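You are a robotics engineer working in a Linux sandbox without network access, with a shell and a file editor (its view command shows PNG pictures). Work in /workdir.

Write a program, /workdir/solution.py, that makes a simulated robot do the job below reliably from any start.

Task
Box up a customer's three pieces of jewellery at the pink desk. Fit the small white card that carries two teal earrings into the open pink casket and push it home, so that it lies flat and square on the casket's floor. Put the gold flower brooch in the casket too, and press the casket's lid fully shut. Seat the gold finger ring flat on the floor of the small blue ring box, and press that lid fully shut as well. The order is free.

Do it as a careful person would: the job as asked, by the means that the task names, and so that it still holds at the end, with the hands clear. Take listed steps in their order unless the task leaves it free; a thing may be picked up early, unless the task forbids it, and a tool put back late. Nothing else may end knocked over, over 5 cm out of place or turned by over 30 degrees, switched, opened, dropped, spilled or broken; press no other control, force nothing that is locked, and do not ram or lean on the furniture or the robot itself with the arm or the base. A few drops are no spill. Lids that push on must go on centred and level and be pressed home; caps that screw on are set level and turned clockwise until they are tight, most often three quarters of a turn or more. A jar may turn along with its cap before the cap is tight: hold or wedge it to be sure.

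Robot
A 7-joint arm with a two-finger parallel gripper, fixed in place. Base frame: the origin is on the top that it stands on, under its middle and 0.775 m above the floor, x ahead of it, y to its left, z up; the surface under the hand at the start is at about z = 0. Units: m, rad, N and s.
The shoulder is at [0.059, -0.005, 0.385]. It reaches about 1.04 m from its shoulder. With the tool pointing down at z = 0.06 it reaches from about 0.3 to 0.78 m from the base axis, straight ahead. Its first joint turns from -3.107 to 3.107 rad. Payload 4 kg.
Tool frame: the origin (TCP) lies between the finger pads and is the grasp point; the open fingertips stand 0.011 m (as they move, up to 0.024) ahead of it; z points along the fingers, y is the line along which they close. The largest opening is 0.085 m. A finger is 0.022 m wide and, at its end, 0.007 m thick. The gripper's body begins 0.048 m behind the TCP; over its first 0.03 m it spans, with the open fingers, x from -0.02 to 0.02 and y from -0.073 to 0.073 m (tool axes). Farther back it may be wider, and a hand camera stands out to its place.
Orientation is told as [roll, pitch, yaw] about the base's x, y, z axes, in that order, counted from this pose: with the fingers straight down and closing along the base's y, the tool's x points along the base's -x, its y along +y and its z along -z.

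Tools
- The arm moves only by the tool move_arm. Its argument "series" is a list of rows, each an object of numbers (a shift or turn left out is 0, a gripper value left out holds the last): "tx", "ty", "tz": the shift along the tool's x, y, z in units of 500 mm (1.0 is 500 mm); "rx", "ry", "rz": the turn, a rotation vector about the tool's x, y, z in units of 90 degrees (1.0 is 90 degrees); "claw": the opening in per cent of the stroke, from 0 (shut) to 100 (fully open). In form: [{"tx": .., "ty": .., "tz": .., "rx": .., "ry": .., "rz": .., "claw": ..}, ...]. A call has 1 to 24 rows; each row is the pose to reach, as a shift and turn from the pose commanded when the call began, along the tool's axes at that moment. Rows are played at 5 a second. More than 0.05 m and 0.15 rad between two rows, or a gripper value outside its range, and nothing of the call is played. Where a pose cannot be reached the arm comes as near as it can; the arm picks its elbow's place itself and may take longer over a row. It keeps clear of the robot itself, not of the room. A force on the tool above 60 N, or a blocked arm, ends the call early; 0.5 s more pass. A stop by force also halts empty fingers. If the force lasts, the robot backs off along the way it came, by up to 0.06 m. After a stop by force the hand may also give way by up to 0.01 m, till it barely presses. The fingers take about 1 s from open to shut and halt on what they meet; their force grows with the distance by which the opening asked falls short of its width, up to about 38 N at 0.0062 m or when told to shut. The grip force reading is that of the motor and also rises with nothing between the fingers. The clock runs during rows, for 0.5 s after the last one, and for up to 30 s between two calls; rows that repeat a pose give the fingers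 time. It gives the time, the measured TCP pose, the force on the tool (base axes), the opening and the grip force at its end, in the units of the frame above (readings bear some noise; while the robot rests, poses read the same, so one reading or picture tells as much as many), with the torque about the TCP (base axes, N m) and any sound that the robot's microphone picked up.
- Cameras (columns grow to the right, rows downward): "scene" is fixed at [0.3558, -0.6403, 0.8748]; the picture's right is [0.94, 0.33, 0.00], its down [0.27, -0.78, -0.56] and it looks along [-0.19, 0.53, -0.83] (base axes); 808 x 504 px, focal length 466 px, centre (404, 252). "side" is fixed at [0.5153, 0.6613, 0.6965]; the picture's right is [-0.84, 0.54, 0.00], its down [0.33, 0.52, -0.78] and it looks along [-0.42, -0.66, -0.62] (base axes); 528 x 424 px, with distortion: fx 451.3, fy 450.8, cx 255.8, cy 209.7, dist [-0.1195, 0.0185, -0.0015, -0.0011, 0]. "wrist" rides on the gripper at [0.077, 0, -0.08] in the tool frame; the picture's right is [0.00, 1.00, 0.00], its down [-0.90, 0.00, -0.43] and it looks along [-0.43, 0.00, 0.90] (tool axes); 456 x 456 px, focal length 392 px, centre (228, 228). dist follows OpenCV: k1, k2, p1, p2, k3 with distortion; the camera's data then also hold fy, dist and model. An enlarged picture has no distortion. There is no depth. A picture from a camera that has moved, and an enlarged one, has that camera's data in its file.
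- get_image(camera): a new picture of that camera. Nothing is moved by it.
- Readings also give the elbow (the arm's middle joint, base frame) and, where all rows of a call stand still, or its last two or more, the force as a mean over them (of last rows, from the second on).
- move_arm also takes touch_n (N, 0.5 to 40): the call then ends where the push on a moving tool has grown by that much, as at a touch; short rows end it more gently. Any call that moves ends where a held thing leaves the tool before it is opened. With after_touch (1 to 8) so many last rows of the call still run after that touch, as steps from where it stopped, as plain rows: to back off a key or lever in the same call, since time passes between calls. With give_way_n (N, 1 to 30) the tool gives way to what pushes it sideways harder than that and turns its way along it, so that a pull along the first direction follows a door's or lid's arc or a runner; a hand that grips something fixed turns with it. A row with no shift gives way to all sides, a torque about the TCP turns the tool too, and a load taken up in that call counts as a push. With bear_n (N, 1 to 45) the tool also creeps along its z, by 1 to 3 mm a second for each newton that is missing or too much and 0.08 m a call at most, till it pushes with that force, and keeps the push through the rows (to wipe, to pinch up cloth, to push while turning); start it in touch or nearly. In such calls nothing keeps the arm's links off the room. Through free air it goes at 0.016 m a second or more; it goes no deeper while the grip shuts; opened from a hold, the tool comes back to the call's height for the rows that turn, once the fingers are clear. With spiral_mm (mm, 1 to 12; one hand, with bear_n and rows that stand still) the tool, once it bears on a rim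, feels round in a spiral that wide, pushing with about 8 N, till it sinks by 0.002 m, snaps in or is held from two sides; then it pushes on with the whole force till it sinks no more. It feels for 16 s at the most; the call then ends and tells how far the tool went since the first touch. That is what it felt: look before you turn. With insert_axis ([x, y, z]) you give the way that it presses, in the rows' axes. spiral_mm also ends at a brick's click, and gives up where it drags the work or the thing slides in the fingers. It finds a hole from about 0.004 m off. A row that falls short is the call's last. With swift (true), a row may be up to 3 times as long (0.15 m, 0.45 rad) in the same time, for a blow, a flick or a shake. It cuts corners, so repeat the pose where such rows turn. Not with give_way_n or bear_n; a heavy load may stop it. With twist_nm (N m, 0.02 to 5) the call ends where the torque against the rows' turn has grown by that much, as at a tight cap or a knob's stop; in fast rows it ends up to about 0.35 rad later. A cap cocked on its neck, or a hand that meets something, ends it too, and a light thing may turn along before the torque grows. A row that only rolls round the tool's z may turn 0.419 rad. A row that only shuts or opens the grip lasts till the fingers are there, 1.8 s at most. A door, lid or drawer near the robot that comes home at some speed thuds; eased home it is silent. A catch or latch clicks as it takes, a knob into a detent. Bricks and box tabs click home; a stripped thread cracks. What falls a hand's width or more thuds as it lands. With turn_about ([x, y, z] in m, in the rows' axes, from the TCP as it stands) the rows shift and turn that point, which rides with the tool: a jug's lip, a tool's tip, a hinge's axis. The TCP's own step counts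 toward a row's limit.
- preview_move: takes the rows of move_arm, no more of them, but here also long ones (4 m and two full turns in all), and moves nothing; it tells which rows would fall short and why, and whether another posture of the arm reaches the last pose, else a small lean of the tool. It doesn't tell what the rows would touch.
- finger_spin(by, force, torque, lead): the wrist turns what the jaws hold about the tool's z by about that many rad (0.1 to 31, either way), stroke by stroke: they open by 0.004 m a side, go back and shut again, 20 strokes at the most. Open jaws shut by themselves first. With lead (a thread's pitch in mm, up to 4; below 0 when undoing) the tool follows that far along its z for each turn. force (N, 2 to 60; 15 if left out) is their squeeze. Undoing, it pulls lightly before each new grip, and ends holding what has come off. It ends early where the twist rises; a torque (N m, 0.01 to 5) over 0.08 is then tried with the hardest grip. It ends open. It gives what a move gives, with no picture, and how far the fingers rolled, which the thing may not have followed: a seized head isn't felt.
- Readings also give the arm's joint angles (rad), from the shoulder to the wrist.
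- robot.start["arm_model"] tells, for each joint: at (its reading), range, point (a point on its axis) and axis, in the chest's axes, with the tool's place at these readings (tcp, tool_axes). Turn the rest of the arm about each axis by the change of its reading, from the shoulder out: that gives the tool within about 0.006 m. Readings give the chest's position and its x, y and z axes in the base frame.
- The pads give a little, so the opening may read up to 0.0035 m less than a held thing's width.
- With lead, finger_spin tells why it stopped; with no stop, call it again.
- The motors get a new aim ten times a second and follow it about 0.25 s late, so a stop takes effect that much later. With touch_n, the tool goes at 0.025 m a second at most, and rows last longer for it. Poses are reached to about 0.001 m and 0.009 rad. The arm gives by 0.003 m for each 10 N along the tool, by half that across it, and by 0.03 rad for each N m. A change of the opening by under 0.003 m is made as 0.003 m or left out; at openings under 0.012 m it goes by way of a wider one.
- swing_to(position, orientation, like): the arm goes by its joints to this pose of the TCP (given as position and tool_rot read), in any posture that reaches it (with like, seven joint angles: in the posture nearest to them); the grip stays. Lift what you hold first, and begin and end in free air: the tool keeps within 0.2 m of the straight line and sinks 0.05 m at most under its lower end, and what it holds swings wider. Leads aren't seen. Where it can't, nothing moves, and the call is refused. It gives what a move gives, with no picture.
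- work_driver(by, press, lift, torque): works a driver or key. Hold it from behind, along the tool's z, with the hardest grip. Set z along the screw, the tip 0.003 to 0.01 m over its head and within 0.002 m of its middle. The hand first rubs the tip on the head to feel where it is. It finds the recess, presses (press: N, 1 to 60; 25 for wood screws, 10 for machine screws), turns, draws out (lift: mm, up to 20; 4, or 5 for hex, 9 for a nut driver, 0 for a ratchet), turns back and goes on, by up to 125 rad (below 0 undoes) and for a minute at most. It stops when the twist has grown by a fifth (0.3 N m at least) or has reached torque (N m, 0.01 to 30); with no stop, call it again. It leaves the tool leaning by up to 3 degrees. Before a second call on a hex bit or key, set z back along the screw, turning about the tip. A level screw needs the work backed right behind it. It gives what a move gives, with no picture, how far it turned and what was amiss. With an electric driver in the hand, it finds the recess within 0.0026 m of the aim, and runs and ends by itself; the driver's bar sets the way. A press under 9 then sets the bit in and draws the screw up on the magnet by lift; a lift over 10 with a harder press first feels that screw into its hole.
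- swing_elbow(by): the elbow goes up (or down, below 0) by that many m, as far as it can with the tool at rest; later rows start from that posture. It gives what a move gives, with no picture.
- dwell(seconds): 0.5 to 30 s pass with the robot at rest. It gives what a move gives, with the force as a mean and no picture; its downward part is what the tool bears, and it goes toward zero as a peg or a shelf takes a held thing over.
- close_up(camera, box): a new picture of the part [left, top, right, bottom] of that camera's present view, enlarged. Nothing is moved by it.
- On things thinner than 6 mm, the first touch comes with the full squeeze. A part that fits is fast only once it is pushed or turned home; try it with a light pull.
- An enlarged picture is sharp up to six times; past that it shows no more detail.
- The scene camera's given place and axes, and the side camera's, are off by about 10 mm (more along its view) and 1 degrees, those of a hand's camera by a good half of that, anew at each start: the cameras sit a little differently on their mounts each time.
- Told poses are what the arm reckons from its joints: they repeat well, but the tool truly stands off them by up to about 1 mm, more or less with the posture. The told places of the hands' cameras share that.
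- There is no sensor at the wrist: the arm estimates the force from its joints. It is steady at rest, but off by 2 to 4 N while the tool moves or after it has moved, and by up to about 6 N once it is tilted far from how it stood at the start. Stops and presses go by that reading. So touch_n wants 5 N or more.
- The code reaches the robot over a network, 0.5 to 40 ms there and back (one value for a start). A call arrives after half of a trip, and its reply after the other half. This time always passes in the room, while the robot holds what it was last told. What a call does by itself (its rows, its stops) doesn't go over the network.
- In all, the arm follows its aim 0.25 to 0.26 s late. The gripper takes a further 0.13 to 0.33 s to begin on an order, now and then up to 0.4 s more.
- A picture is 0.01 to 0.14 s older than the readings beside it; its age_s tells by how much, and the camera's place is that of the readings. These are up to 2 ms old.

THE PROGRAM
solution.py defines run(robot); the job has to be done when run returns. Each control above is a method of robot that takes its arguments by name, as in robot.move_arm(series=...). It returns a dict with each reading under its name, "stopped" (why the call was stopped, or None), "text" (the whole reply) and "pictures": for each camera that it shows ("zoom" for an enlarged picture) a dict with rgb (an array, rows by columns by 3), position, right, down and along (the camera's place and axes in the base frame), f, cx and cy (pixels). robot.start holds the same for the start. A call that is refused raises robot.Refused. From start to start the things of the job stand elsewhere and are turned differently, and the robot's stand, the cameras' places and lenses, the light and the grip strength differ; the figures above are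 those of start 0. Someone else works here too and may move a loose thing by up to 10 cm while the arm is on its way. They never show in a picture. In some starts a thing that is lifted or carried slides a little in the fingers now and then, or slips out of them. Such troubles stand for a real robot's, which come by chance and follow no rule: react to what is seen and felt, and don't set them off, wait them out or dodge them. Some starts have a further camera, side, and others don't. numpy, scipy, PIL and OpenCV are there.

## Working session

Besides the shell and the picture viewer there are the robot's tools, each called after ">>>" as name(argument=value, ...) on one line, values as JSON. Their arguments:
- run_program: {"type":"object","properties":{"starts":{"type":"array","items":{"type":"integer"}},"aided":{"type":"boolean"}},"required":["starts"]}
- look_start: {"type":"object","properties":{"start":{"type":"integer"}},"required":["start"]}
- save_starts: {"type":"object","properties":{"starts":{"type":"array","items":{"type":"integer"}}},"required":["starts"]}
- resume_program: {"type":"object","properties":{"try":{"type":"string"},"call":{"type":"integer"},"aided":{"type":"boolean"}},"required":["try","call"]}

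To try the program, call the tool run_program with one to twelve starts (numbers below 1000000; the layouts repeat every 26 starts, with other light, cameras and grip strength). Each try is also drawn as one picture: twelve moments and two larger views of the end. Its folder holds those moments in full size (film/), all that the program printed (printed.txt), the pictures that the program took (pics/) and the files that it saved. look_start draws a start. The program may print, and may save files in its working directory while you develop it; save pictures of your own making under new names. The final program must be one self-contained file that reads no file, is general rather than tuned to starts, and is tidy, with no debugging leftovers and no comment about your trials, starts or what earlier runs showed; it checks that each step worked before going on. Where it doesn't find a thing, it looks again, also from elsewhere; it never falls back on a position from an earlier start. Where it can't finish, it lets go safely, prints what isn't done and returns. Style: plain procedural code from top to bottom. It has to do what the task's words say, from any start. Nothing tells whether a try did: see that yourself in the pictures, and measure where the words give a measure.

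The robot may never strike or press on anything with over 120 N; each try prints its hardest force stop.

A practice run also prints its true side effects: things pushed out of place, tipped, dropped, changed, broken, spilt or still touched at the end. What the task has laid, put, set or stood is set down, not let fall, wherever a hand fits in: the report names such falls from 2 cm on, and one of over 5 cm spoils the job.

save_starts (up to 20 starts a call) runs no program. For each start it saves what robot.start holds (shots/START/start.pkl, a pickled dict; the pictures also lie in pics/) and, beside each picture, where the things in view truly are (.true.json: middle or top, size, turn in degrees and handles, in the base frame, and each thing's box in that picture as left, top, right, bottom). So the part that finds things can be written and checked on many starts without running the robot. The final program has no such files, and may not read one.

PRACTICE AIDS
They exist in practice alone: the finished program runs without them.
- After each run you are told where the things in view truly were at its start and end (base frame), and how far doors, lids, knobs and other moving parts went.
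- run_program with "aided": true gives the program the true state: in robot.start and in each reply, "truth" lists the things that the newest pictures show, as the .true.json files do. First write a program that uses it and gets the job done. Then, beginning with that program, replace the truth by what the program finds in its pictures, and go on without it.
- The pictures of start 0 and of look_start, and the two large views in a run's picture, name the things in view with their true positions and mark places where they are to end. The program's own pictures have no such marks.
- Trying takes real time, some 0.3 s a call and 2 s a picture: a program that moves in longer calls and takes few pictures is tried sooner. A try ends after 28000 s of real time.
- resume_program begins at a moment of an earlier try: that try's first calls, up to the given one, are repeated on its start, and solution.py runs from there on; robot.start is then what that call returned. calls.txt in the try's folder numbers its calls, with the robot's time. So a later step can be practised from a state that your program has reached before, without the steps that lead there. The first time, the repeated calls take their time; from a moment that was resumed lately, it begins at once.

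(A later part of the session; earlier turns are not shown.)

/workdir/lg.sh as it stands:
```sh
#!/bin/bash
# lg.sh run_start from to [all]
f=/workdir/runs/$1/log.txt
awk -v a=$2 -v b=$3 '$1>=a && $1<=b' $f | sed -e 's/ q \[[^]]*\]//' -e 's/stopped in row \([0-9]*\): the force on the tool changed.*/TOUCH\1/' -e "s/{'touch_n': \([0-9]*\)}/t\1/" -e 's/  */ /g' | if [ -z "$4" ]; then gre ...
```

>>> run_program(starts=[20,17,8,0,1,18,7,3], aided=true)

```text
start 20: the program ran to its end; ended at 572 s after 478 calls; force stops 0; side effects: pink casket was pushed out of place; gold brooch was dropped, not set down; picture: runs/041_start20/film.png
truly, at the start (base frame, m): drop earring card middle [0.345, -0.523, 0.005], turned -126.0 degrees; pink trinket casket top [0.283, -0.099, 0.024], turned -45.0 degrees; flower brooch middle [0.22, 0.172, 0.005], turned -145.0 degrees; pink trinket casket lid middle [0.327, -0.055, 0.078], turned to 100.0 degrees (shut 0.0, open 100.0); finger ring middle [0.288, -0.209, 0.003], turned -122.0 degrees; blue ring box top [0.403, -0.191, 0.012], turned -135.0 degrees; blue ring box lid middle [0.431, -0.219, 0.043], turned to 100.0 degrees (shut 0.0, open 100.0); rose picture tile middle [0.586, -0.229, 0.14], turned -127.0 degrees; owl picture tile middle [0.509, -0.306, 0.14], turned -138.0 degrees; wire bead necklace middle [0.667, -0.097, 0.163], turned -115.0 degrees; hand gel cap middle [0.569, -0.11, 0.097], turned -135.0 degrees; wire bead necklace middle [0.676, -0.077, 0.172], turned -115.0 degrees; wire bead necklace middle [0.643, -0.03, 0.163], turned 155.0 degrees; cash register seven key middle [0.53, -0.403, 0.155], slid to -0.0 (shut 0.0, open 0.003); lace box lid middle [0.492, -0.306, 0.082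], turned -133.0 degrees; wire bead necklace middle [0.7, -0.026, 0.181], turned 65.0 degrees
truly, at the end (base frame, m): drop earring card middle [0.342, -0.084, 0.029], turned -13.0 degrees; pink trinket casket top [0.33, -0.081, 0.024], turned -14.0 degrees; flower brooch middle [0.303, -0.055, 0.029], turned 144.0 degrees; pink trinket casket lid middle [0.33, -0.081, 0.057], turned to -0.0 degrees (shut 0.0, open 100.0); finger ring middle [0.402, -0.192, 0.015], turned -134.0 degrees; blue ring box top [0.402, -0.191, 0.012], turned -135.0 degrees; blue ring box lid middle [0.401, -0.191, 0.033], turned to -0.0 degrees (shut 0.0, open 100.0); trinket casket middle [0.33, -0.081, 0.02], turned -14.0 degrees; card terminal ok key middle [0.398, -0.017, 0.02], slid to -0.0 (shut 0.0, open 0.003); marker cap middle [0.497, 0.114, 0.164], turned -135.0 degrees; card terminal middle [0.45, -0.038, 0.021], turned -133.0 degrees; hand gel cap middle [0.569, -0.11, 0.097], turned -135.0 degrees; ring box middle [0.402, -0.191, 0.01], turned -135.0 degrees; size marker middle [0.411, 0.05, 0.009], turned -85.0 degrees; owl picture tile middle [0.509, -0.306, 0.14], turned -138.0 degrees; size marker middle [0.457, 0.028, 0.009], turned -118.0 degrees
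truly, parts that move: pink trinket casket lid turns from 0 (shut) to 100 (open) degrees: 100 at the start, -0 to 100 on the way, -0 at the end; blue ring box lid turns from 0 (shut) to 100 (open) degrees: 100 at the start, -0 to 100 on the way, -0 at the end; cash register seven key slides from 0 (shut) to 3 (open) mm: -0 at the start, -0 to -0 on the way, -0 at the end; card terminal ok key slides from 0 (shut) to 3 (open) mm: -0 at the start, -0 to -0 on the way, -0 at the end; cash register four key slides from 0 (shut) to 3 (open) mm: -0 at the start, -0 to -0 on the way, -0 at the end; cash register eight key slides from 0 (shut) to 3 (open) mm: -0 at the start, -0 to -0 on the way, -0 at the end; cash register one key slides from 0 (shut) to 3 (open) mm: -0 at the start, -0 to -0 on the way, -0 at the end; cash register two key slides from 0 (shut) to 3 (open) mm: -0 at the start, -0 to -0 on the way, -0 at the end
[79] pack: the ring slipped out of the fingers
[174] pack: the brooch slipped out of the fingers
[205] pack: the card slipped out of the fingers
[237] pack: the fingers met something over the card
[361] pack: the casket was not found
[478] All three pieces are packed and both lids are shut.

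start 17: the program ran to its end; ended at 403 s after 311 calls; force stops 0; side effects: gold brooch was dropped, not set down; picture: runs/041_start17/film.png
truly, at the start (base frame, m): drop earring card middle [0.226, -0.285, 0.005], turned -95.0 degrees; pink trinket casket top [0.283, -0.099, 0.024], turned -45.0 degrees; flower brooch middle [0.263, 0.25, 0.005], turned 77.0 degrees; pink trinket casket lid middle [0.327, -0.055, 0.078], turned to 100.0 degrees (shut 0.0, open 100.0); finger ring middle [0.365, -0.499, 0.003], turned -11.0 degrees; blue ring box top [0.403, -0.191, 0.012], turned -135.0 degrees; blue ring box lid middle [0.431, -0.219, 0.043], turned to 100.0 degrees (shut 0.0, open 100.0); marker cap middle [0.497, 0.114, 0.164], turned -135.0 degrees; pompom pen middle [0.508, 0.153, 0.103], turned -135.0 degrees; pencil middle [0.527, 0.124, 0.079], turned -135.0 degrees; marker pen middle [0.497, 0.114, 0.087], turned -135.0 degrees; wire bead necklace middle [0.643, -0.03, 0.163], turned 155.0 degrees; wire bead necklace middle [0.709, -0.006, 0.181], turned 65.0 degrees; wire bead necklace middle [0.7, -0.026, 0.181], turned 65.0 degrees; pen pot middle [0.506, 0.134, 0.055], turned -135.0 degrees; wire bead necklace middle [0.676, -0.077, 0.172], turned -115.0 degrees
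truly, at the end (base frame, m): drop earring card middle [0.29, -0.107, 0.029], turned -45.0 degrees; pink trinket casket top [0.283, -0.099, 0.024], turned -45.0 degrees; flower brooch middle [0.255, -0.08, 0.029], turned 119.0 degrees; pink trinket casket lid middle [0.283, -0.099, 0.057], turned to -0.0 degrees (shut 0.0, open 100.0); finger ring middle [0.404, -0.197, 0.015], turned -80.0 degrees; blue ring box top [0.405, -0.192, 0.012], turned -140.0 degrees; blue ring box lid middle [0.405, -0.191, 0.033], turned to -0.0 degrees (shut 0.0, open 100.0); trinket casket middle [0.283, -0.099, 0.02], turned -45.0 degrees; card terminal ok key middle [0.389, -0.031, 0.02], slid to -0.0 (shut 0.0, open 0.003); ring box middle [0.405, -0.192, 0.01], turned -140.0 degrees; card terminal middle [0.442, -0.046, 0.021], turned -127.0 degrees; marker cap middle [0.497, 0.114, 0.164], turned -135.0 degrees; owl picture tile middle [0.509, -0.306, 0.14], turned -138.0 degrees; size marker middle [0.411, 0.05, 0.009], turned -85.0 degrees; hand gel cap middle [0.569, -0.11, 0.097], turned -135.0 degrees; size marker middle [0.455, 0.026, 0.009], turned -115.0 degrees
truly, parts that move: pink trinket casket lid turns from 0 (shut) to 100 (open) degrees: 100 at the start, -0 to 100 on the way, -0 at the end; blue ring box lid turns from 0 (shut) to 100 (open) degrees: 100 at the start, -0 to 100 on the way, -0 at the end; card terminal ok key slides from 0 (shut) to 3 (open) mm: -0 at the start, -0 to -0 on the way, -0 at the end; cash register seven key slides from 0 (shut) to 3 (open) mm: -0 at the start, -0 to -0 on the way, -0 at the end; cash register four key slides from 0 (shut) to 3 (open) mm: -0 at the start, -0 to -0 on the way, -0 at the end; cash register eight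 key slides from 0 (shut) to 3 (open) mm: -0 at the start, -0 to -0 on the way, -0 at the end; cash register one key slides from 0 (shut) to 3 (open) mm: -0 at the start, -0 to -0 on the way, -0 at the end; cash register two key slides from 0 (shut) to 3 (open) mm: -0 at the start, -0 to -0 on the way, -0 at the end
[78] pack: the ring slipped out of the fingers
[100] pack: the fingers closed to 9 mm, which is not the ring
[190] pack: the brooch slipped out of the fingers
[218] pack: the card slipped out of the fingers
[238] pack: the fingers met something over the card
[311] All three pieces are packed and both lids are shut.

start 8: the program ran to its end; ended at 322 s after 333 calls; force stops 0; side effects: boxed ring is still touched; picture: runs/041_start8/film.png
truly, at the start (base frame, m): drop earring card middle [0.306, -0.458, 0.005], turned 167.0 degrees; pink trinket casket top [0.283, -0.099, 0.024], turned -45.0 degrees; flower brooch middle [0.229, 0.034, 0.005], turned -40.0 degrees; pink trinket casket lid middle [0.327, -0.055, 0.078], turned to 100.0 degrees (shut 0.0, open 100.0); finger ring middle [0.221, -0.221, 0.003], turned -56.0 degrees; blue ring box top [0.403, -0.191, 0.012], turned -135.0 degrees; blue ring box lid middle [0.431, -0.219, 0.043], turned to 100.0 degrees (shut 0.0, open 100.0); church picture tile middle [0.431, -0.384, 0.14], turned -133.0 degrees; cash register four key middle [0.5, -0.433, 0.142], slid to -0.0 (shut 0.0, open 0.003); cash register one key middle [0.47, -0.463, 0.129], slid to -0.0 (shut 0.0, open 0.003); cash register seven key middle [0.53, -0.403, 0.155], slid to -0.0 (shut 0.0, open 0.003); owl picture tile middle [0.509, -0.306, 0.14], turned -138.0 degrees; cash register five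 key middle [0.529, -0.462, 0.142], slid to -0.0 (shut 0.0, open 0.003); cash register two key middle [0.5, -0.492, 0.129], slid to -0.0 (shut 0.0, open 0.003); cash register eight key middle [0.559, -0.433, 0.155], slid to -0.0 (shut 0.0, open 0.003); lace box lid middle [0.492, -0.306, 0.082], turned -133.0 degrees
truly, at the end (base frame, m): drop earring card middle [0.306, -0.458, 0.005], turned 167.0 degrees; pink trinket casket top [0.283, -0.099, 0.024], turned -45.0 degrees; flower brooch middle [0.229, 0.034, 0.005], turned -40.0 degrees; pink trinket casket lid middle [0.327, -0.055, 0.078], turned to 100.0 degrees (shut 0.0, open 100.0); finger ring middle [0.387, -0.124, 0.284], turned 97.0 degrees; blue ring box top [0.411, -0.185, 0.012], turned -142.0 degrees; blue ring box lid middle [0.436, -0.217, 0.043], turned to 100.0 degrees (shut 0.0, open 100.0); hand gel cap middle [0.569, -0.11, 0.097], turned -135.0 degrees; owl picture tile middle [0.509, -0.306, 0.14], turned -138.0 degrees; rose picture tile middle [0.586, -0.229, 0.14], turned -127.0 degrees; marker cap middle [0.497, 0.114, 0.164], turned -135.0 degrees; card terminal ok key middle [0.389, -0.031, 0.02], slid to -0.0 (shut 0.0, open 0.003); card terminal middle [0.442, -0.046, 0.021], turned -127.0 degrees; ring box middle [0.411, -0.185, 0.01], turned -142.0 degrees; trinket casket middle [0.283, -0.099, 0.02], turned -45.0 degrees; lace box lid middle [0.492, -0.306, 0.082], turned -133.0 degrees
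truly, parts that move: pink trinket casket lid turns from 0 (shut) to 100 (open) degrees: 100 at the start, 100 to 100 on the way, 100 at the end; blue ring box lid turns from 0 (shut) to 100 (open) degrees: 100 at the start, 100 to 100 on the way, 100 at the end; cash register four key slides from 0 (shut) to 3 (open) mm: -0 at the start, -0 to -0 on the way, -0 at the end; cash register one key slides from 0 (shut) to 3 (open) mm: -0 at the start, -0 to -0 on the way, -0 at the end; cash register seven key slides from 0 (shut) to 3 (open) mm: -0 at the start, -0 to -0 on the way, -0 at the end; cash register five key slides from 0 (shut) to 3 (open) mm: -0 at the start, -0 to -0 on the way, -0 at the end; cash register two key slides from 0 (shut) to 3 (open) mm: -0 at the start, -0 to -0 on the way, -0 at the end; cash register eight key slides from 0 (shut) to 3 (open) mm: -0 at the start, -0 to -0 on the way, -0 at the end
[76] pack: the ring slipped out of the fingers
[97] pack: the ring slipped out of the fingers
[157] pack: the arm fell short of its way
[161] pack: the arm fell short of its way
[165] pack: the arm fell short of its way
[169] pack: the arm fell short of its way
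[173] pack: the arm fell short of its way
[177] pack: the arm fell short of its way
[181] pack: the arm fell short of its way
[185] pack: the arm fell short of its way
[189] pack: the arm fell short of its way
[193] pack: the arm fell short of its way
[197] pack: the arm fell short of its way
[201] pack: the arm fell short of its way
[206] pack: the arm fell short of its way
[210] pack: the arm fell short of its way
[214] pack: the arm fell short of its way
[218] pack: the arm fell short of its way
[222] pack: the arm fell short of its way
[226] pack: the arm fell short of its way
[232] pack: the arm fell short of its way
[236] pack: the arm fell short of its way
[240] pack: the arm fell short of its way
[244] pack: the arm fell short of its way
[248] pack: the arm fell short of its way
[252] pack: the arm fell short of its way
[256] pack: the arm fell short of its way
[260] pack: the arm fell short of its way
[264] pack: the arm fell short of its way
[268] pack: the arm fell short of its way
[289] pack: the arm fell short of its way
[293] pack: the arm fell short of its way
[297] pack: the arm fell short of its way
[316] pack: the arm fell short of its way
[320] pack: the arm fell short of its way
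[324] withdraw: the arm fell short of its way
[328] withdraw: the arm fell short of its way
[328] Not done: the ring is not packed; the ring box is not shut; the brooch is not packed; the card is not packed; the casket is not shut.

start 0: the program ran to its end; ended at 597 s after 465 calls; force stops 0; side effects: gold brooch tipped; gold brooch was dropped, not set down; picture: runs/041_start0/film.png
truly, at the start (base frame, m): drop earring card middle [0.207, -0.37, 0.005], turned 5.0 degrees; pink trinket casket top [0.283, -0.099, 0.024], turned -45.0 degrees; flower brooch middle [0.211, 0.271, 0.005], turned 106.0 degrees; pink trinket casket lid middle [0.327, -0.055, 0.078], turned to 100.0 degrees (shut 0.0, open 100.0); finger ring middle [0.306, -0.464, 0.003], turned -99.0 degrees; blue ring box top [0.403, -0.191, 0.012], turned -135.0 degrees; blue ring box lid middle [0.431, -0.219, 0.043], turned to 100.0 degrees (shut 0.0, open 100.0); owl picture tile middle [0.509, -0.306, 0.14], turned -138.0 degrees; rose picture tile middle [0.586, -0.229, 0.14], turned -127.0 degrees; cash register seven key middle [0.53, -0.403, 0.155], slid to -0.0 (shut 0.0, open 0.003); church picture tile middle [0.431, -0.384, 0.14], turned -133.0 degrees; cash register four key middle [0.5, -0.433, 0.142], slid to -0.0 (shut 0.0, open 0.003); cash register eight key middle [0.559, -0.433, 0.155], slid to -0.0 (shut 0.0, open 0.003); lace box lid middle [0.492, -0.306, 0.082], turned -133.0 degrees; cash register five key middle [0.529, -0.462, 0.142], slid to -0.0 (shut 0.0, open 0.003); cash register one key middle [0.47, -0.463, 0.129], slid to -0.0 (shut 0.0, open 0.003)
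truly, at the end (base frame, m): drop earring card middle [0.292, -0.107, 0.029], turned -45.0 degrees; pink trinket casket top [0.283, -0.099, 0.024], turned -45.0 degrees; flower brooch middle [0.26, -0.076, 0.029], turned -23.0 degrees; pink trinket casket lid middle [0.283, -0.099, 0.057], turned to -0.0 degrees (shut 0.0, open 100.0); finger ring middle [0.402, -0.194, 0.015], turned -86.0 degrees; blue ring box top [0.404, -0.191, 0.012], turned -135.0 degrees; blue ring box lid middle [0.403, -0.191, 0.033], turned to -0.0 degrees (shut 0.0, open 100.0); trinket casket middle [0.283, -0.099, 0.02], turned -45.0 degrees; card terminal ok key middle [0.389, -0.031, 0.02], slid to -0.0 (shut 0.0, open 0.003); ring box middle [0.404, -0.191, 0.01], turned -135.0 degrees; card terminal middle [0.442, -0.046, 0.021], turned -127.0 degrees; marker cap middle [0.497, 0.114, 0.164], turned -135.0 degrees; owl picture tile middle [0.509, -0.306, 0.14], turned -138.0 degrees; size marker middle [0.411, 0.05, 0.009], turned -85.0 degrees; hand gel cap middle [0.569, -0.11, 0.097], turned -135.0 degrees; size marker middle [0.455, 0.026, 0.009], turned -115.0 degrees
truly, parts that move: pink trinket casket lid turns from 0 (shut) to 100 (open) degrees: 100 at the start, -0 to 100 on the way, -0 at the end; blue ring box lid turns from 0 (shut) to 100 (open) degrees: 100 at the start, -0 to 100 on the way, -0 at the end; cash register seven key slides from 0 (shut) to 3 (open) mm: -0 at the start, -0 to -0 on the way, -0 at the end; cash register four key slides from 0 (shut) to 3 (open) mm: -0 at the start, -0 to -0 on the way, -0 at the end; cash register eight key slides from 0 (shut) to 3 (open) mm: -0 at the start, -0 to -0 on the way, -0 at the end; cash register five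 key slides from 0 (shut) to 3 (open) mm: -0 at the start, -0 to -0 on the way, -0 at the end; cash register one key slides from 0 (shut) to 3 (open) mm: -0 at the start, -0 to -0 on the way, -0 at the end; card terminal ok key slides from 0 (shut) to 3 (open) mm: -0 at the start, -0 to -0 on the way, -0 at the end
[81] pack: the ring slipped out of the fingers
[147] pack: the brooch slipped out of the fingers
[199] pack: the brooch would not slide aside
[249] pack: the card slipped out of the fingers
[285] pack: the fingers met something over the card
[321] pack: the fingers met something over the card
[383] pack: the card did not reach the floor of the casket
[392] pack: the card slipped out of the fingers
[465] All three pieces are packed and both lids are shut.

start 1: the program ran to its end; ended at 758 s after 549 calls; force stops 0; side effects: none; picture: runs/041_start1/film.png
truly, at the start (base frame, m): drop earring card middle [-0.051, -0.179, 0.005], turned 20.0 degrees; pink trinket casket top [0.13, -0.27, 0.024], turned -90.0 degrees; flower brooch middle [0.285, -0.185, 0.005], turned -177.0 degrees; pink trinket casket lid middle [0.193, -0.27, 0.078], turned to 100.0 degrees (shut 0.0, open 100.0); finger ring middle [0.023, -0.313, 0.003], turned 166.0 degrees; blue ring box top [0.15, -0.42, 0.012], turned 180.0 degrees; blue ring box lid middle [0.15, -0.46, 0.043], turned to 100.0 degrees (shut 0.0, open 100.0); church picture tile middle [0.033, -0.576, 0.14], turned -178.0 degrees; owl picture tile middle [0.143, -0.576, 0.14], turned 177.0 degrees; lace box lid middle [0.132, -0.564, 0.082], turned -178.0 degrees; lace-covered box middle [0.132, -0.564, 0.041], turned -178.0 degrees; ring box middle [0.15, -0.42, 0.01], turned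 180.0 degrees; pink desk middle drawer middle [-0.002, -0.37, -0.105], slid to 0.0 (shut 0.0, open 0.22); trinket casket middle [0.13, -0.27, 0.02], turned -90.0 degrees; cash register item key middle [0.047, -0.784, 0.142], slid to -0.0 (shut 0.0, open 0.003)
truly, at the end (base frame, m): drop earring card middle [0.082, -0.255, 0.032], turned -90.0 degrees; pink trinket casket top [0.13, -0.27, 0.024], turned -90.0 degrees; flower brooch middle [0.132, -0.234, 0.029], turned -67.0 degrees; pink trinket casket lid middle [0.193, -0.27, 0.078], turned to 100.0 degrees (shut 0.0, open 100.0); finger ring middle [0.15, -0.417, 0.015], turned -61.0 degrees; blue ring box top [0.15, -0.42, 0.012], turned 180.0 degrees; blue ring box lid middle [0.15, -0.42, 0.033], turned to -0.0 degrees (shut 0.0, open 100.0); gold hair clip middle [0.282, 0.105, 0.006], turned -92.0 degrees; nail varnish middle [0.42, -0.145, 0.04], turned -178.0 degrees; nail varnish middle [0.455, -0.145, 0.04], turned -178.0 degrees; nail varnish middle [0.386, -0.145, 0.04], turned 178.0 degrees; nail varnish middle [0.488, -0.146, 0.04], turned 180.0 degrees; lattice basket middle [0.437, -0.163, 0.061], turned 180.0 degrees
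truly, parts that move: pink trinket casket lid turns from 0 (shut) to 100 (open) degrees: 100 at the start, 100 to 100 on the way, 100 at the end; blue ring box lid turns from 0 (shut) to 100 (open) degrees: 100 at the start, -0 to 100 on the way, -0 at the end; pink desk middle drawer slides from 0 (shut) to 220 (open) mm: 0 at the start, 0 to 0 on the way, 0 at the end; cash register item key slides from 0 (shut) to 3 (open) mm: -0 at the start, -0 to -0 on the way, -0 at the end; card terminal ok key slides from 0 (shut) to 3 (open) mm: -0 at the start, -0 to -0 on the way, -0 at the end; cash register clear key slides from 0 (shut) to 3 (open) mm: -0 at the start, -0 to -0 on the way, -0 at the end; cash register seven key slides from 0 (shut) to 3 (open) mm: -0 at the start, -0 to -0 on the way, -0 at the end; cash register four key slides from 0 (shut) to 3 (open) mm: -0 at the start, -0 to -0 on the way, -0 at the end
[62] pack: the ring slipped out of the fingers
[97] pack: the ring slipped out of the fingers
[133] pack: the brooch slipped out of the fingers
[207] pack: the card slipped out of the fingers
[324] pack: the card was not found
[435] pack: the card was not found
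[548] pack: the card was not found
[549] Not done: the card is not packed; the casket is not shut.

start 18: the program ran to its end; ended at 794 s after 628 calls; force stops 0; side effects: gold brooch tipped; picture: runs/041_start18/film.png
truly, at the start (base frame, m): drop earring card middle [0.301, -0.44, 0.005], turned -144.0 degrees; pink trinket casket top [0.283, -0.099, 0.024], turned -45.0 degrees; flower brooch middle [0.173, 0.049, 0.005], turned 111.0 degrees; pink trinket casket lid middle [0.327, -0.055, 0.078], turned to 100.0 degrees (shut 0.0, open 100.0); finger ring middle [0.185, -0.329, 0.003], turned 53.0 degrees; blue ring box top [0.403, -0.191, 0.012], turned -135.0 degrees; blue ring box lid middle [0.431, -0.219, 0.043], turned to 100.0 degrees (shut 0.0, open 100.0); owl picture tile middle [0.509, -0.306, 0.14], turned -138.0 degrees; church picture tile middle [0.431, -0.384, 0.14], turned -133.0 degrees; cash register seven key middle [0.53, -0.403, 0.155], slid to -0.0 (shut 0.0, open 0.003); cash register four key middle [0.5, -0.433, 0.142], slid to -0.0 (shut 0.0, open 0.003); cash register eight key middle [0.559, -0.433, 0.155], slid to -0.0 (shut 0.0, open 0.003); rose picture tile middle [0.586, -0.229, 0.14], turned -127.0 degrees; cash register one key middle [0.47, -0.463, 0.129], slid to -0.0 (shut 0.0, open 0.003); cash register five key middle [0.529, -0.462, 0.142], slid to -0.0 (shut 0.0, open 0.003); lace box lid middle [0.492, -0.306, 0.082], turned -133.0 degrees
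truly, at the end (base frame, m): drop earring card middle [0.342, -0.173, 0.005], turned -46.0 degrees; pink trinket casket top [0.283, -0.099, 0.024], turned -45.0 degrees; flower brooch middle [0.256, -0.077, 0.029], turned 166.0 degrees; pink trinket casket lid middle [0.327, -0.055, 0.078], turned to 100.0 degrees (shut 0.0, open 100.0); finger ring middle [0.405, -0.191, 0.015], turned 160.0 degrees; blue ring box top [0.406, -0.191, 0.012], turned -140.0 degrees; blue ring box lid middle [0.406, -0.191, 0.033], turned to -0.0 degrees (shut 0.0, open 100.0); gold hair clip middle [0.125, 0.274, 0.006], turned -47.0 degrees; nail varnish middle [0.375, 0.17, 0.04], turned -137.0 degrees; nail varnish middle [0.399, 0.194, 0.04], turned -133.0 degrees; nail varnish middle [0.424, 0.219, 0.04], turned -133.0 degrees; lattice basket middle [0.424, 0.194, 0.061], turned -135.0 degrees; nail varnish middle [0.448, 0.243, 0.04], turned -135.0 degrees; nail varnish middle [0.401, 0.146, 0.04], turned -135.0 degrees; nail varnish middle [0.425, 0.17, 0.04], turned -133.0 degrees; nail varnish middle [0.449, 0.193, 0.04], turned -135.0 degrees
truly, parts that move: pink trinket casket lid turns from 0 (shut) to 100 (open) degrees: 100 at the start, 100 to 100 on the way, 100 at the end; blue ring box lid turns from 0 (shut) to 100 (open) degrees: 100 at the start, -0 to 100 on the way, -0 at the end; cash register seven key slides from 0 (shut) to 3 (open) mm: -0 at the start, -0 to -0 on the way, -0 at the end; cash register four key slides from 0 (shut) to 3 (open) mm: -0 at the start, -0 to -0 on the way, -0 at the end; cash register eight key slides from 0 (shut) to 3 (open) mm: -0 at the start, -0 to -0 on the way, -0 at the end; cash register one key slides from 0 (shut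) to 3 (open) mm: -0 at the start, -0 to -0 on the way, -0 at the end; cash register five key slides from 0 (shut) to 3 (open) mm: -0 at the start, -0 to -0 on the way, -0 at the end; card terminal ok key slides from 0 (shut) to 3 (open) mm: -0 at the start, -0 to -0 on the way, -0 at the end
[73] pack: the ring slipped out of the fingers
[93] pack: the fingers closed to 9 mm, which is not the ring
[193] pack: the brooch slipped out of the fingers
[283] pack: the brooch would not slide aside
[311] pack: the card slipped out of the fingers
[418] pack: the card was not found
[525] pack: the card was not found
[626] pack: the card was not found
[628] Not done: the card is not packed; the casket is not shut.

start 7: the program ran to its end; ended at 367 s after 261 calls; force stops 0; side effects: boxed ring was dropped, not set down; picture: runs/041_start7/film.png
truly, at the start (base frame, m): drop earring card middle [0.023, -0.336, 0.005], turned -94.0 degrees; pink trinket casket top [0.13, -0.27, 0.024], turned -90.0 degrees; flower brooch middle [0.214, 0.046, 0.005], turned 0.0 degrees; pink trinket casket lid middle [0.193, -0.27, 0.078], turned to 100.0 degrees (shut 0.0, open 100.0); finger ring middle [0.037, -0.259, 0.003], turned 18.0 degrees; blue ring box top [0.15, -0.42, 0.012], turned 180.0 degrees; blue ring box lid middle [0.15, -0.46, 0.043], turned to 100.0 degrees (shut 0.0, open 100.0); marker cap middle [0.432, -0.271, 0.164], turned 180.0 degrees; pompom pen middle [0.467, -0.251, 0.103], turned 180.0 degrees; marker pen middle [0.432, -0.271, 0.087], turned 180.0 degrees; pencil middle [0.46, -0.285, 0.079], turned 180.0 degrees; wire bead necklace middle [0.433, -0.476, 0.163], turned 110.0 degrees; pen pot middle [0.452, -0.263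, 0.055], turned 180.0 degrees; hand gel cap middle [0.324, -0.48, 0.097], turned 180.0 degrees; card terminal ok key middle [0.253, -0.297, 0.02], slid to -0.0 (shut 0.0, open 0.003); nail varnish middle [0.387, -0.181, 0.04], turned 180.0 degrees
truly, at the end (base frame, m): drop earring card middle [0.134, -0.284, 0.029], turned -89.0 degrees; pink trinket casket top [0.131, -0.27, 0.024], turned -90.0 degrees; flower brooch middle [0.131, -0.234, 0.029], turned 68.0 degrees; pink trinket casket lid middle [0.13, -0.27, 0.057], turned to -0.0 degrees (shut 0.0, open 100.0); finger ring middle [0.148, -0.418, 0.015], turned -73.0 degrees; blue ring box top [0.15, -0.42, 0.012], turned 180.0 degrees; blue ring box lid middle [0.15, -0.42, 0.033], turned to -0.0 degrees (shut 0.0, open 100.0); trinket casket middle [0.131, -0.27, 0.02], turned -90.0 degrees; card terminal ok key middle [0.253, -0.297, 0.02], slid to -0.0 (shut 0.0, open 0.003); ring box middle [0.15, -0.42, 0.01], turned 180.0 degrees; card terminal middle [0.28, -0.345, 0.021], turned -172.0 degrees; marker cap middle [0.432, -0.271, 0.164], turned 180.0 degrees; size marker middle [0.326, -0.256, 0.009], turned -130.0 degrees; owl picture tile middle [0.143, -0.576, 0.14], turned 177.0 degrees; hand gel cap middle [0.324, -0.48, 0.097], turned 180.0 degrees; size marker middle [0.34, -0.303, 0.009], turned -160.0 degrees
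truly, parts that move: pink trinket casket lid turns from 0 (shut) to 100 (open) degrees: 100 at the start, -0 to 100 on the way, -0 at the end; blue ring box lid turns from 0 (shut) to 100 (open) degrees: 100 at the start, -0 to 100 on the way, -0 at the end; card terminal ok key slides from 0 (shut) to 3 (open) mm: -0 at the start, -0 to -0 on the way, -0 at the end; cash register seven key slides from 0 (shut) to 3 (open) mm: -0 at the start, -0 to -0 on the way, -0 at the end; cash register four key slides from 0 (shut) to 3 (open) mm: -0 at the start, -0 to -0 on the way, -0 at the end; cash register one key slides from 0 (shut) to 3 (open) mm: -0 at the start, -0 to -0 on the way, -0 at the end; pink desk middle drawer slides from 0 (shut) to 220 (open) mm: 0 at the start, 0 to 0 on the way, 0 at the end; pink desk upper left drawer slides from 0 (shut) to 220 (open) mm: 0 at the start, 0 to 0 on the way, 0 at the end
[69] pack: the ring slipped out of the fingers
[125] pack: the brooch slipped out of the fingers
[196] pack: the card slipped out of the fingers
[212] pack: the fingers met something over the card
[261] All three pieces are packed and both lids are shut.

start 3: the program ran to its end; ended at 434 s after 339 calls; force stops 0; side effects: gold brooch was dropped, not set down; picture: runs/041_start3/film.png
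truly, at the start (base frame, m): drop earring card middle [0.359, -0.484, 0.005], turned 120.0 degrees; pink trinket casket top [0.283, -0.099, 0.024], turned -45.0 degrees; flower brooch middle [0.354, 0.028, 0.005], turned 19.0 degrees; pink trinket casket lid middle [0.327, -0.055, 0.078], turned to 100.0 degrees (shut 0.0, open 100.0); finger ring middle [0.311, -0.332, 0.003], turned 135.0 degrees; blue ring box top [0.403, -0.191, 0.012], turned -135.0 degrees; blue ring box lid middle [0.431, -0.219, 0.043], turned to 100.0 degrees (shut 0.0, open 100.0); wire bead necklace middle [0.643, -0.03, 0.163], turned 155.0 degrees; wire bead necklace middle [0.676, -0.077, 0.172], turned -115.0 degrees; wire bead necklace middle [0.667, -0.097, 0.163], turned -115.0 degrees; marker cap middle [0.497, 0.114, 0.164], turned -135.0 degrees; hand gel cap middle [0.569, -0.11, 0.097], turned -135.0 degrees; wire bead necklace middle [0.7, -0.026, 0.181], turned 65.0 degrees; wire bead necklace middle [0.709, -0.006, 0.181], turned 65.0 degrees; rose picture tile middle [0.586, -0.229, 0.14], turned -127.0 degrees; wire bead necklace middle [0.733, -0.073, 0.172], turned -25.0 degrees
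truly, at the end (base frame, m): drop earring card middle [0.292, -0.106, 0.029], turned 136.0 degrees; pink trinket casket top [0.283, -0.099, 0.024], turned -45.0 degrees; flower brooch middle [0.255, -0.081, 0.029], turned -111.0 degrees; pink trinket casket lid middle [0.283, -0.099, 0.057], turned to -0.0 degrees (shut 0.0, open 100.0); finger ring middle [0.4, -0.19, 0.015], turned 134.0 degrees; blue ring box top [0.403, -0.191, 0.012], turned -135.0 degrees; blue ring box lid middle [0.403, -0.191, 0.033], turned to -0.0 degrees (shut 0.0, open 100.0); trinket casket middle [0.283, -0.099, 0.02], turned -45.0 degrees; card terminal ok key middle [0.389, -0.031, 0.02], slid to -0.0 (shut 0.0, open 0.003); ring box middle [0.403, -0.191, 0.01], turned -135.0 degrees; card terminal middle [0.442, -0.046, 0.021], turned -127.0 degrees; marker cap middle [0.497, 0.114, 0.164], turned -135.0 degrees; owl picture tile middle [0.509, -0.306, 0.14], turned -138.0 degrees; size marker middle [0.411, 0.05, 0.009], turned -85.0 degrees; hand gel cap middle [0.569, -0.11, 0.097], turned -135.0 degrees; church picture tile middle [0.431, -0.384, 0.14], turned -133.0 degrees
truly, parts that move: pink trinket casket lid turns from 0 (shut) to 100 (open) degrees: 100 at the start, -0 to 100 on the way, -0 at the end; blue ring box lid turns from 0 (shut) to 100 (open) degrees: 100 at the start, -0 to 100 on the way, -0 at the end; card terminal ok key slides from 0 (shut) to 3 (open) mm: -0 at the start, -0 to -0 on the way, -0 at the end; cash register seven key slides from 0 (shut) to 3 (open) mm: -0 at the start, -0 to -0 on the way, -0 at the end; cash register four key slides from 0 (shut) to 3 (open) mm: -0 at the start, -0 to -0 on the way, -0 at the end; cash register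 eight key slides from 0 (shut) to 3 (open) mm: -0 at the start, -0 to -0 on the way, -0 at the end; cash register one key slides from 0 (shut) to 3 (open) mm: -0 at the start, -0 to -0 on the way, -0 at the end; cash register two key slides from 0 (shut) to 3 (open) mm: -0 at the start, -0 to -0 on the way, -0 at the end
[90] pack: the ring slipped out of the fingers
[156] pack: the brooch slipped out of the fingers
[198] pack: the card slipped out of the fingers
[223] pack: the fingers met something over the card
[339] All three pieces are packed and both lids are shut.
```

```bash
cd /workdir; ./lg.sh 041_start8 72 135 | cut -c1-170; awk '$1>=136 && $1<=162' runs/041_start8/log.txt | sed 's/  */ /g' | cut -c1-230
```

```text
 73 107.9 HARNESS drop ring -0.29917535340194834 (np.float64(0.07590037613278167), array([ 0.382 , -0.196 , -0.7829]))
 76 111.6 PRINT pack: the ring slipped out of the fingers
 76 111.6 >> back_off
 76 111.6 >> recover ring
 76 111.6 >> find ring
 76 111.6 choose 0.00 own 0.00 crowd [0.] head -45 pitch 15 roll -0 r 0.250 az -24 tw -21
 78 114.1 swin 0 {'by': 0.3} [ 0.371 -0.1847 0.2122] w 0.0 F [-1.3 0.4 -1.4] 
 81 115.0 scan ring score 0.84 [ 0.39 -0.1914 0. ] err [ 2. 2.6 32. ] z0.020
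 81 115.0 scan ring score 0.52 [ 0.3904 -0.1938 0. ] err [ 2.4 0.2 32. ] z0.020
 81 115.0 choose 0.36 own 0.36 crowd [0.] head -31 pitch 5 roll -12 r 0.360 az -12 tw -19
 84 116.4 scan ring score 0.90 [ 0.3896 -0.1945 0. ] err [ 1.6 -0.5 32. ] z0.020
 84 116.4 >> lies_well ring
 85 116.4 scan ring score 0.90 [ 0.3896 -0.1945 0. ] err [ 1.6 -0.5 32. ] z0.020
 86 116.4 edges ring box crisp 0.90 moved [0.7 0.3 0.2] err [0.1 1.9 0.1] z0.012
 86 116.4 >> pick ring
 86 116.4 choose 3.08 own 2.88 crowd [0. 0.03] head -50 pitch 15 roll -0 r 0.309 az -26 tw -24
 87 116.4 preview every row is in reach
 91 121.9 scan ring score 0.92 [ 0.3884 -0.1921 0. ] err [ 0.4 1.9 32. ] z0.020
 97 131.8 PRINT pack: the ring slipped out of the fingers
 97 131.8 >> back_off
 99 135.8 >> recover ring
 99 135.8 >> find ring
 99 135.8 choose 0.02 own 0.00 crowd [0.] head -60 pitch 15 roll -0 r 0.266 az -15 tw -45
104 138.8 scan ring score 0.25 [ 0.3902 -0.1867 0. ] err [ 36.2 -50.7 -29. ] z0.225
104 138.8 scan ring score 0.25 [ 0.3902 -0.1867 0. ] err [ 36.2 -50.7 -29. ] z0.225
104 138.8 choose 0.08 own 0.00 crowd [0.] head 240 pitch 15 roll -0 r 0.269 az -3 tw -117
108 142.0 scan ring score 0.21 [ 0.2667 -0.1374 0. ] err [-24.3 -57.4 31. ] z0.249
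108 142.0 choose 0.19 own 0.19 crowd [0.] head -78 pitch 15 roll -12 r 0.318 az 38 tw -115
112 144.8 scan ring score 0.30 [0.2291 0.0391 0. ] err [-34.9 -68.9 -51. ] z0.220
112 144.8 choose 0.00 own 0.00 crowd [0.] head 270 pitch 15 roll -0 r 0.331 az 21 tw -111
115 147.1 scan ring score 0.14 [ 0.3787 -0.0233 0. ] err [ 10.7 -68.3 0. ] z0.224
115 147.1 >> lay_flat ring
115 147.1 >> sight_askew ring
115 147.1 choose 0.00 own 0.00 crowd [0.] head 240 pitch 15 roll -0 r 0.396 az -10 tw -110
119 150.3 choose 0.48 own 0.48 crowd [0.] head 270 pitch 35 roll -0 r 0.341 az 19 tw -109
122 153.3 choose 0.49 own 0.48 crowd [0.] head 210 pitch -5 roll -0 r 0.352 az -37 tw -113
125 157.7 >> find ring
125 157.7 choose 0.00 own 0.00 crowd [0.] head 240 pitch 15 roll -0 r 0.396 az -10 tw -110
128 159.7 scan ring score 0.25 [ 0.3914 -0.1867 0. ] err [-20.6 -51.7 31. ] z0.225
128 159.7 scan ring score 0.25 [ 0.3918 -0.1871 0. ] err [-20.2 -52.1 31. ] z0.225
128 159.7 choose 0.00 own 0.00 crowd [0.] head -75 pitch 15 roll -0 r 0.368 az 30 tw -105
132 163.0 scan ring score 0.39 [0.4099 0.0673 0. ] err [ 10.9 -42.7 -15. ] z0.224
132 163.0 choose 0.43 own 0.42 crowd [0.] head 269 pitch 5 roll -12 r 0.477 az 11 tw -102
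135 164.6 scan ring score 0.28 [0.4123 0.0549 0. ] err [-51.7 -17.1 -23. ] z0.227
135 164.6 choose 0.10 own 0.00 crowd [0.] head 30 pitch 15 roll -0 r 0.371 az 16 tw 14
136 165.7 move 2 [0.474 0.0704 0.2804] w 0.0061 F [-0.1 -0.2 -2.6] q [-0.26 0.67 -0.76 1.55 -2.7 -1.34 0.97] 
137 170.0 move 19 [0.4735 0.1391 0.2798] w 0.0061 F [ 0.9 -0.3 -1.9] q [-0.59 0.72 -1.36 1.97 -2.17 -0.93 2.46] 
138 172.0 swin 0 {'by': 0.3} [0.4735 0.1387 0.2795] w 0.0061 F [ 0. 0.5 -1.2] q [-0.31 0.41 -0.78 1.98 -2.71 -0.64 2.95] 
139 172.9 move 2 [0.4847 0.1451 0.2328] w 0.0061 F [-0.6 2.1 -0.7] q [-0.26 0.53 -0.76 2.01 -2.49 -0.55 2.75] 
141 172.9 scan ring score 0.22 [0.5392 0.1915 0. ] err [ 58.2 48.5 -120. ] z0.224
141 172.9 choose 0.26 own 0.19 crowd [0.] head 78 pitch 15 roll 12 r 0.273 az -25 tw 101
141 172.9 >> unwind
142 174.0 move 2 [0.4738 0.1388 0.28 ] w 0.0061 F [-0.6 0.7 -2.3] q [-0.45 0.49 -1.01 1.97 -2.51 -0.71 2.77] 
143 175.3 swin 0 {'by': 0.3} [0.474 0.1385 0.28 ] w 0.0061 F [-0.5 -1. -1.8] q [-0.3 0.4 -0.76 1.98 -2.73 -0.64 2.97] 
144 176.4 move 3 [0.4027 0.1014 0.2801] w 0.0061 F [-0.5 0. -2.6] q [-0.67 0.24 -1.1 2.28 -2.57 -0.46 2.8 ] 
145 177.1 move 1 [0.4108 0.1048 0.2595] w 0.0061 F [ 0. 0.1 -1.5] q [-0.53 0.3 -0.98 2.3 -2.38 -0.41 2.62] 
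146 178.2 swin 0 {'by': 0.3} [0.4108 0.1049 0.2599] w 0.0061 F [ 0. -0.4 -2.5] q [-0.41 0.25 -0.81 2.3 -2.55 -0.36 2.79] 
147 179.1 swin 0 {'by': 0.3} [0.4109 0.1048 0.2598] w 0.0061 F [ 0. -0.5 -2.2] q [-0.41 0.25 -0.81 2.3 -2.55 -0.36 2.79] 
148 181.4 move 9 [ 0.2671 -0.022 0.2288] w 0.0061 F [-0.1 0.3 -0.8] q [-1.07 1.65 -2.23 2.31 -2.21 -1.83 3.06] 
149 182.2 swin 0 {'by': 0.3} [ 0.2672 -0.022 0.2288] w 0.0061 F [-0.1 0. -0.5] q [-1.07 1.64 -2.23 2.31 -2.21 -1.83 3.06] 
150 183.1 swin 0 {'by': 0.3} [ 0.2671 -0.0219 0.2288] w 0.0061 F [-0.1 0. -0.5] q [-1.07 1.64 -2.23 2.31 -2.21 -1.83 3.06] 
151 183.9 swin 0 {'by': 0.3} [ 0.2672 -0.0219 0.2288] w 0.0061 F [-0.2 0.1 -0.5] q [-1.07 1.64 -2.23 2.31 -2.21 -1.83 3.06] 
153 183.9 scan ring score 0.30 [0.2243 0.0331 0. ] err [ -39.7 59.1 -129. ] z0.219
153 183.9 choose 0.12 own 0.12 crowd [0.] head 60 pitch 25 roll -0 r 0.311 az -43 tw 103
153 183.9 >> unwind
154 184.9 swin 0 {'by': 0.3} [ 0.2671 -0.0219 0.2288] w 0.0061 F [ 0. 0.1 -0.6] q [-1.07 1.64 -2.23 2.31 -2.21 -1.83 3.06] 
155 185.7 swin 0 {'by': 0.3} [ 0.2671 -0.0219 0.2288] w 0.0061 F [-0.2 0.1 -0.6] q [-1.07 1.64 -2.23 2.31 -2.21 -1.83 3.06] 
156 186.8 move 6 [ 0.3178 -0.0737 0.2733] w 0.0061 F [-1.9 0.8 -3.1] q [-1. 1.55 -2.4 2.24 -2.14 -2.05 3.06] 
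157 187.6 swin 0 {'by': 0.3} [ 0.3177 -0.0738 0.2732] w 0.0061 F [-1.6 0.6 -2.9] q [-1. 1.55 -2.4 2.24 -2.14 -2.05 3.06] 
157 187.6 PRINT pack: the arm fell short of its way
157 187.6 >> back_off
157 187.6 >> unwind
158 188.4 swin 0 {'by': 0.3} [ 0.3177 -0.0738 0.2732] w 0.0061 F [-1.6 0.6 -3.1] q [-1. 1.55 -2.4 2.24 -2.14 -2.05 3.06] 
159 189.2 swin 0 {'by': 0.3} [ 0.3177 -0.0738 0.2732] w 0.0061 F [-1.5 0.7 -2.9] q [-1. 1.55 -2.4 2.24 -2.14 -2.05 3.06] 
160 189.9 move 4 [ 0.3189 -0.0751 0.2751] w 0.0061 F [-1.1 0.7 -2.5] q [-1. 1.54 -2.4 2.23 -2.14 -2.05 3.06] 
161 190.8 swin 0 {'by': 0.3} [ 0.3189 -0.0751 0.2751] w 0.0061 F [-1.1 0.6 -2.4] q [-1. 1.54 -2.4 2.23 -2.14 -2.05 3.06] 
161 190.8 PRINT pack: the arm fell short of its way
161 190.8 >> recover ring
161 190.8 >> find ring
161 190.8 choose 0.00 own 0.00 crowd [0.] head 45 pitch 15 roll -0 r 0.362 az -51 tw 96
161 190.8 >> unwind
162 191.6 swin 0 {'by': 0.3} [ 0.3189 -0.0751 0.2751] w 0.0061 F [-1. 0.5 -2.5] q [-1. 1.54 -2.4 2.23 -2.14 -2.05 3.06] 
```

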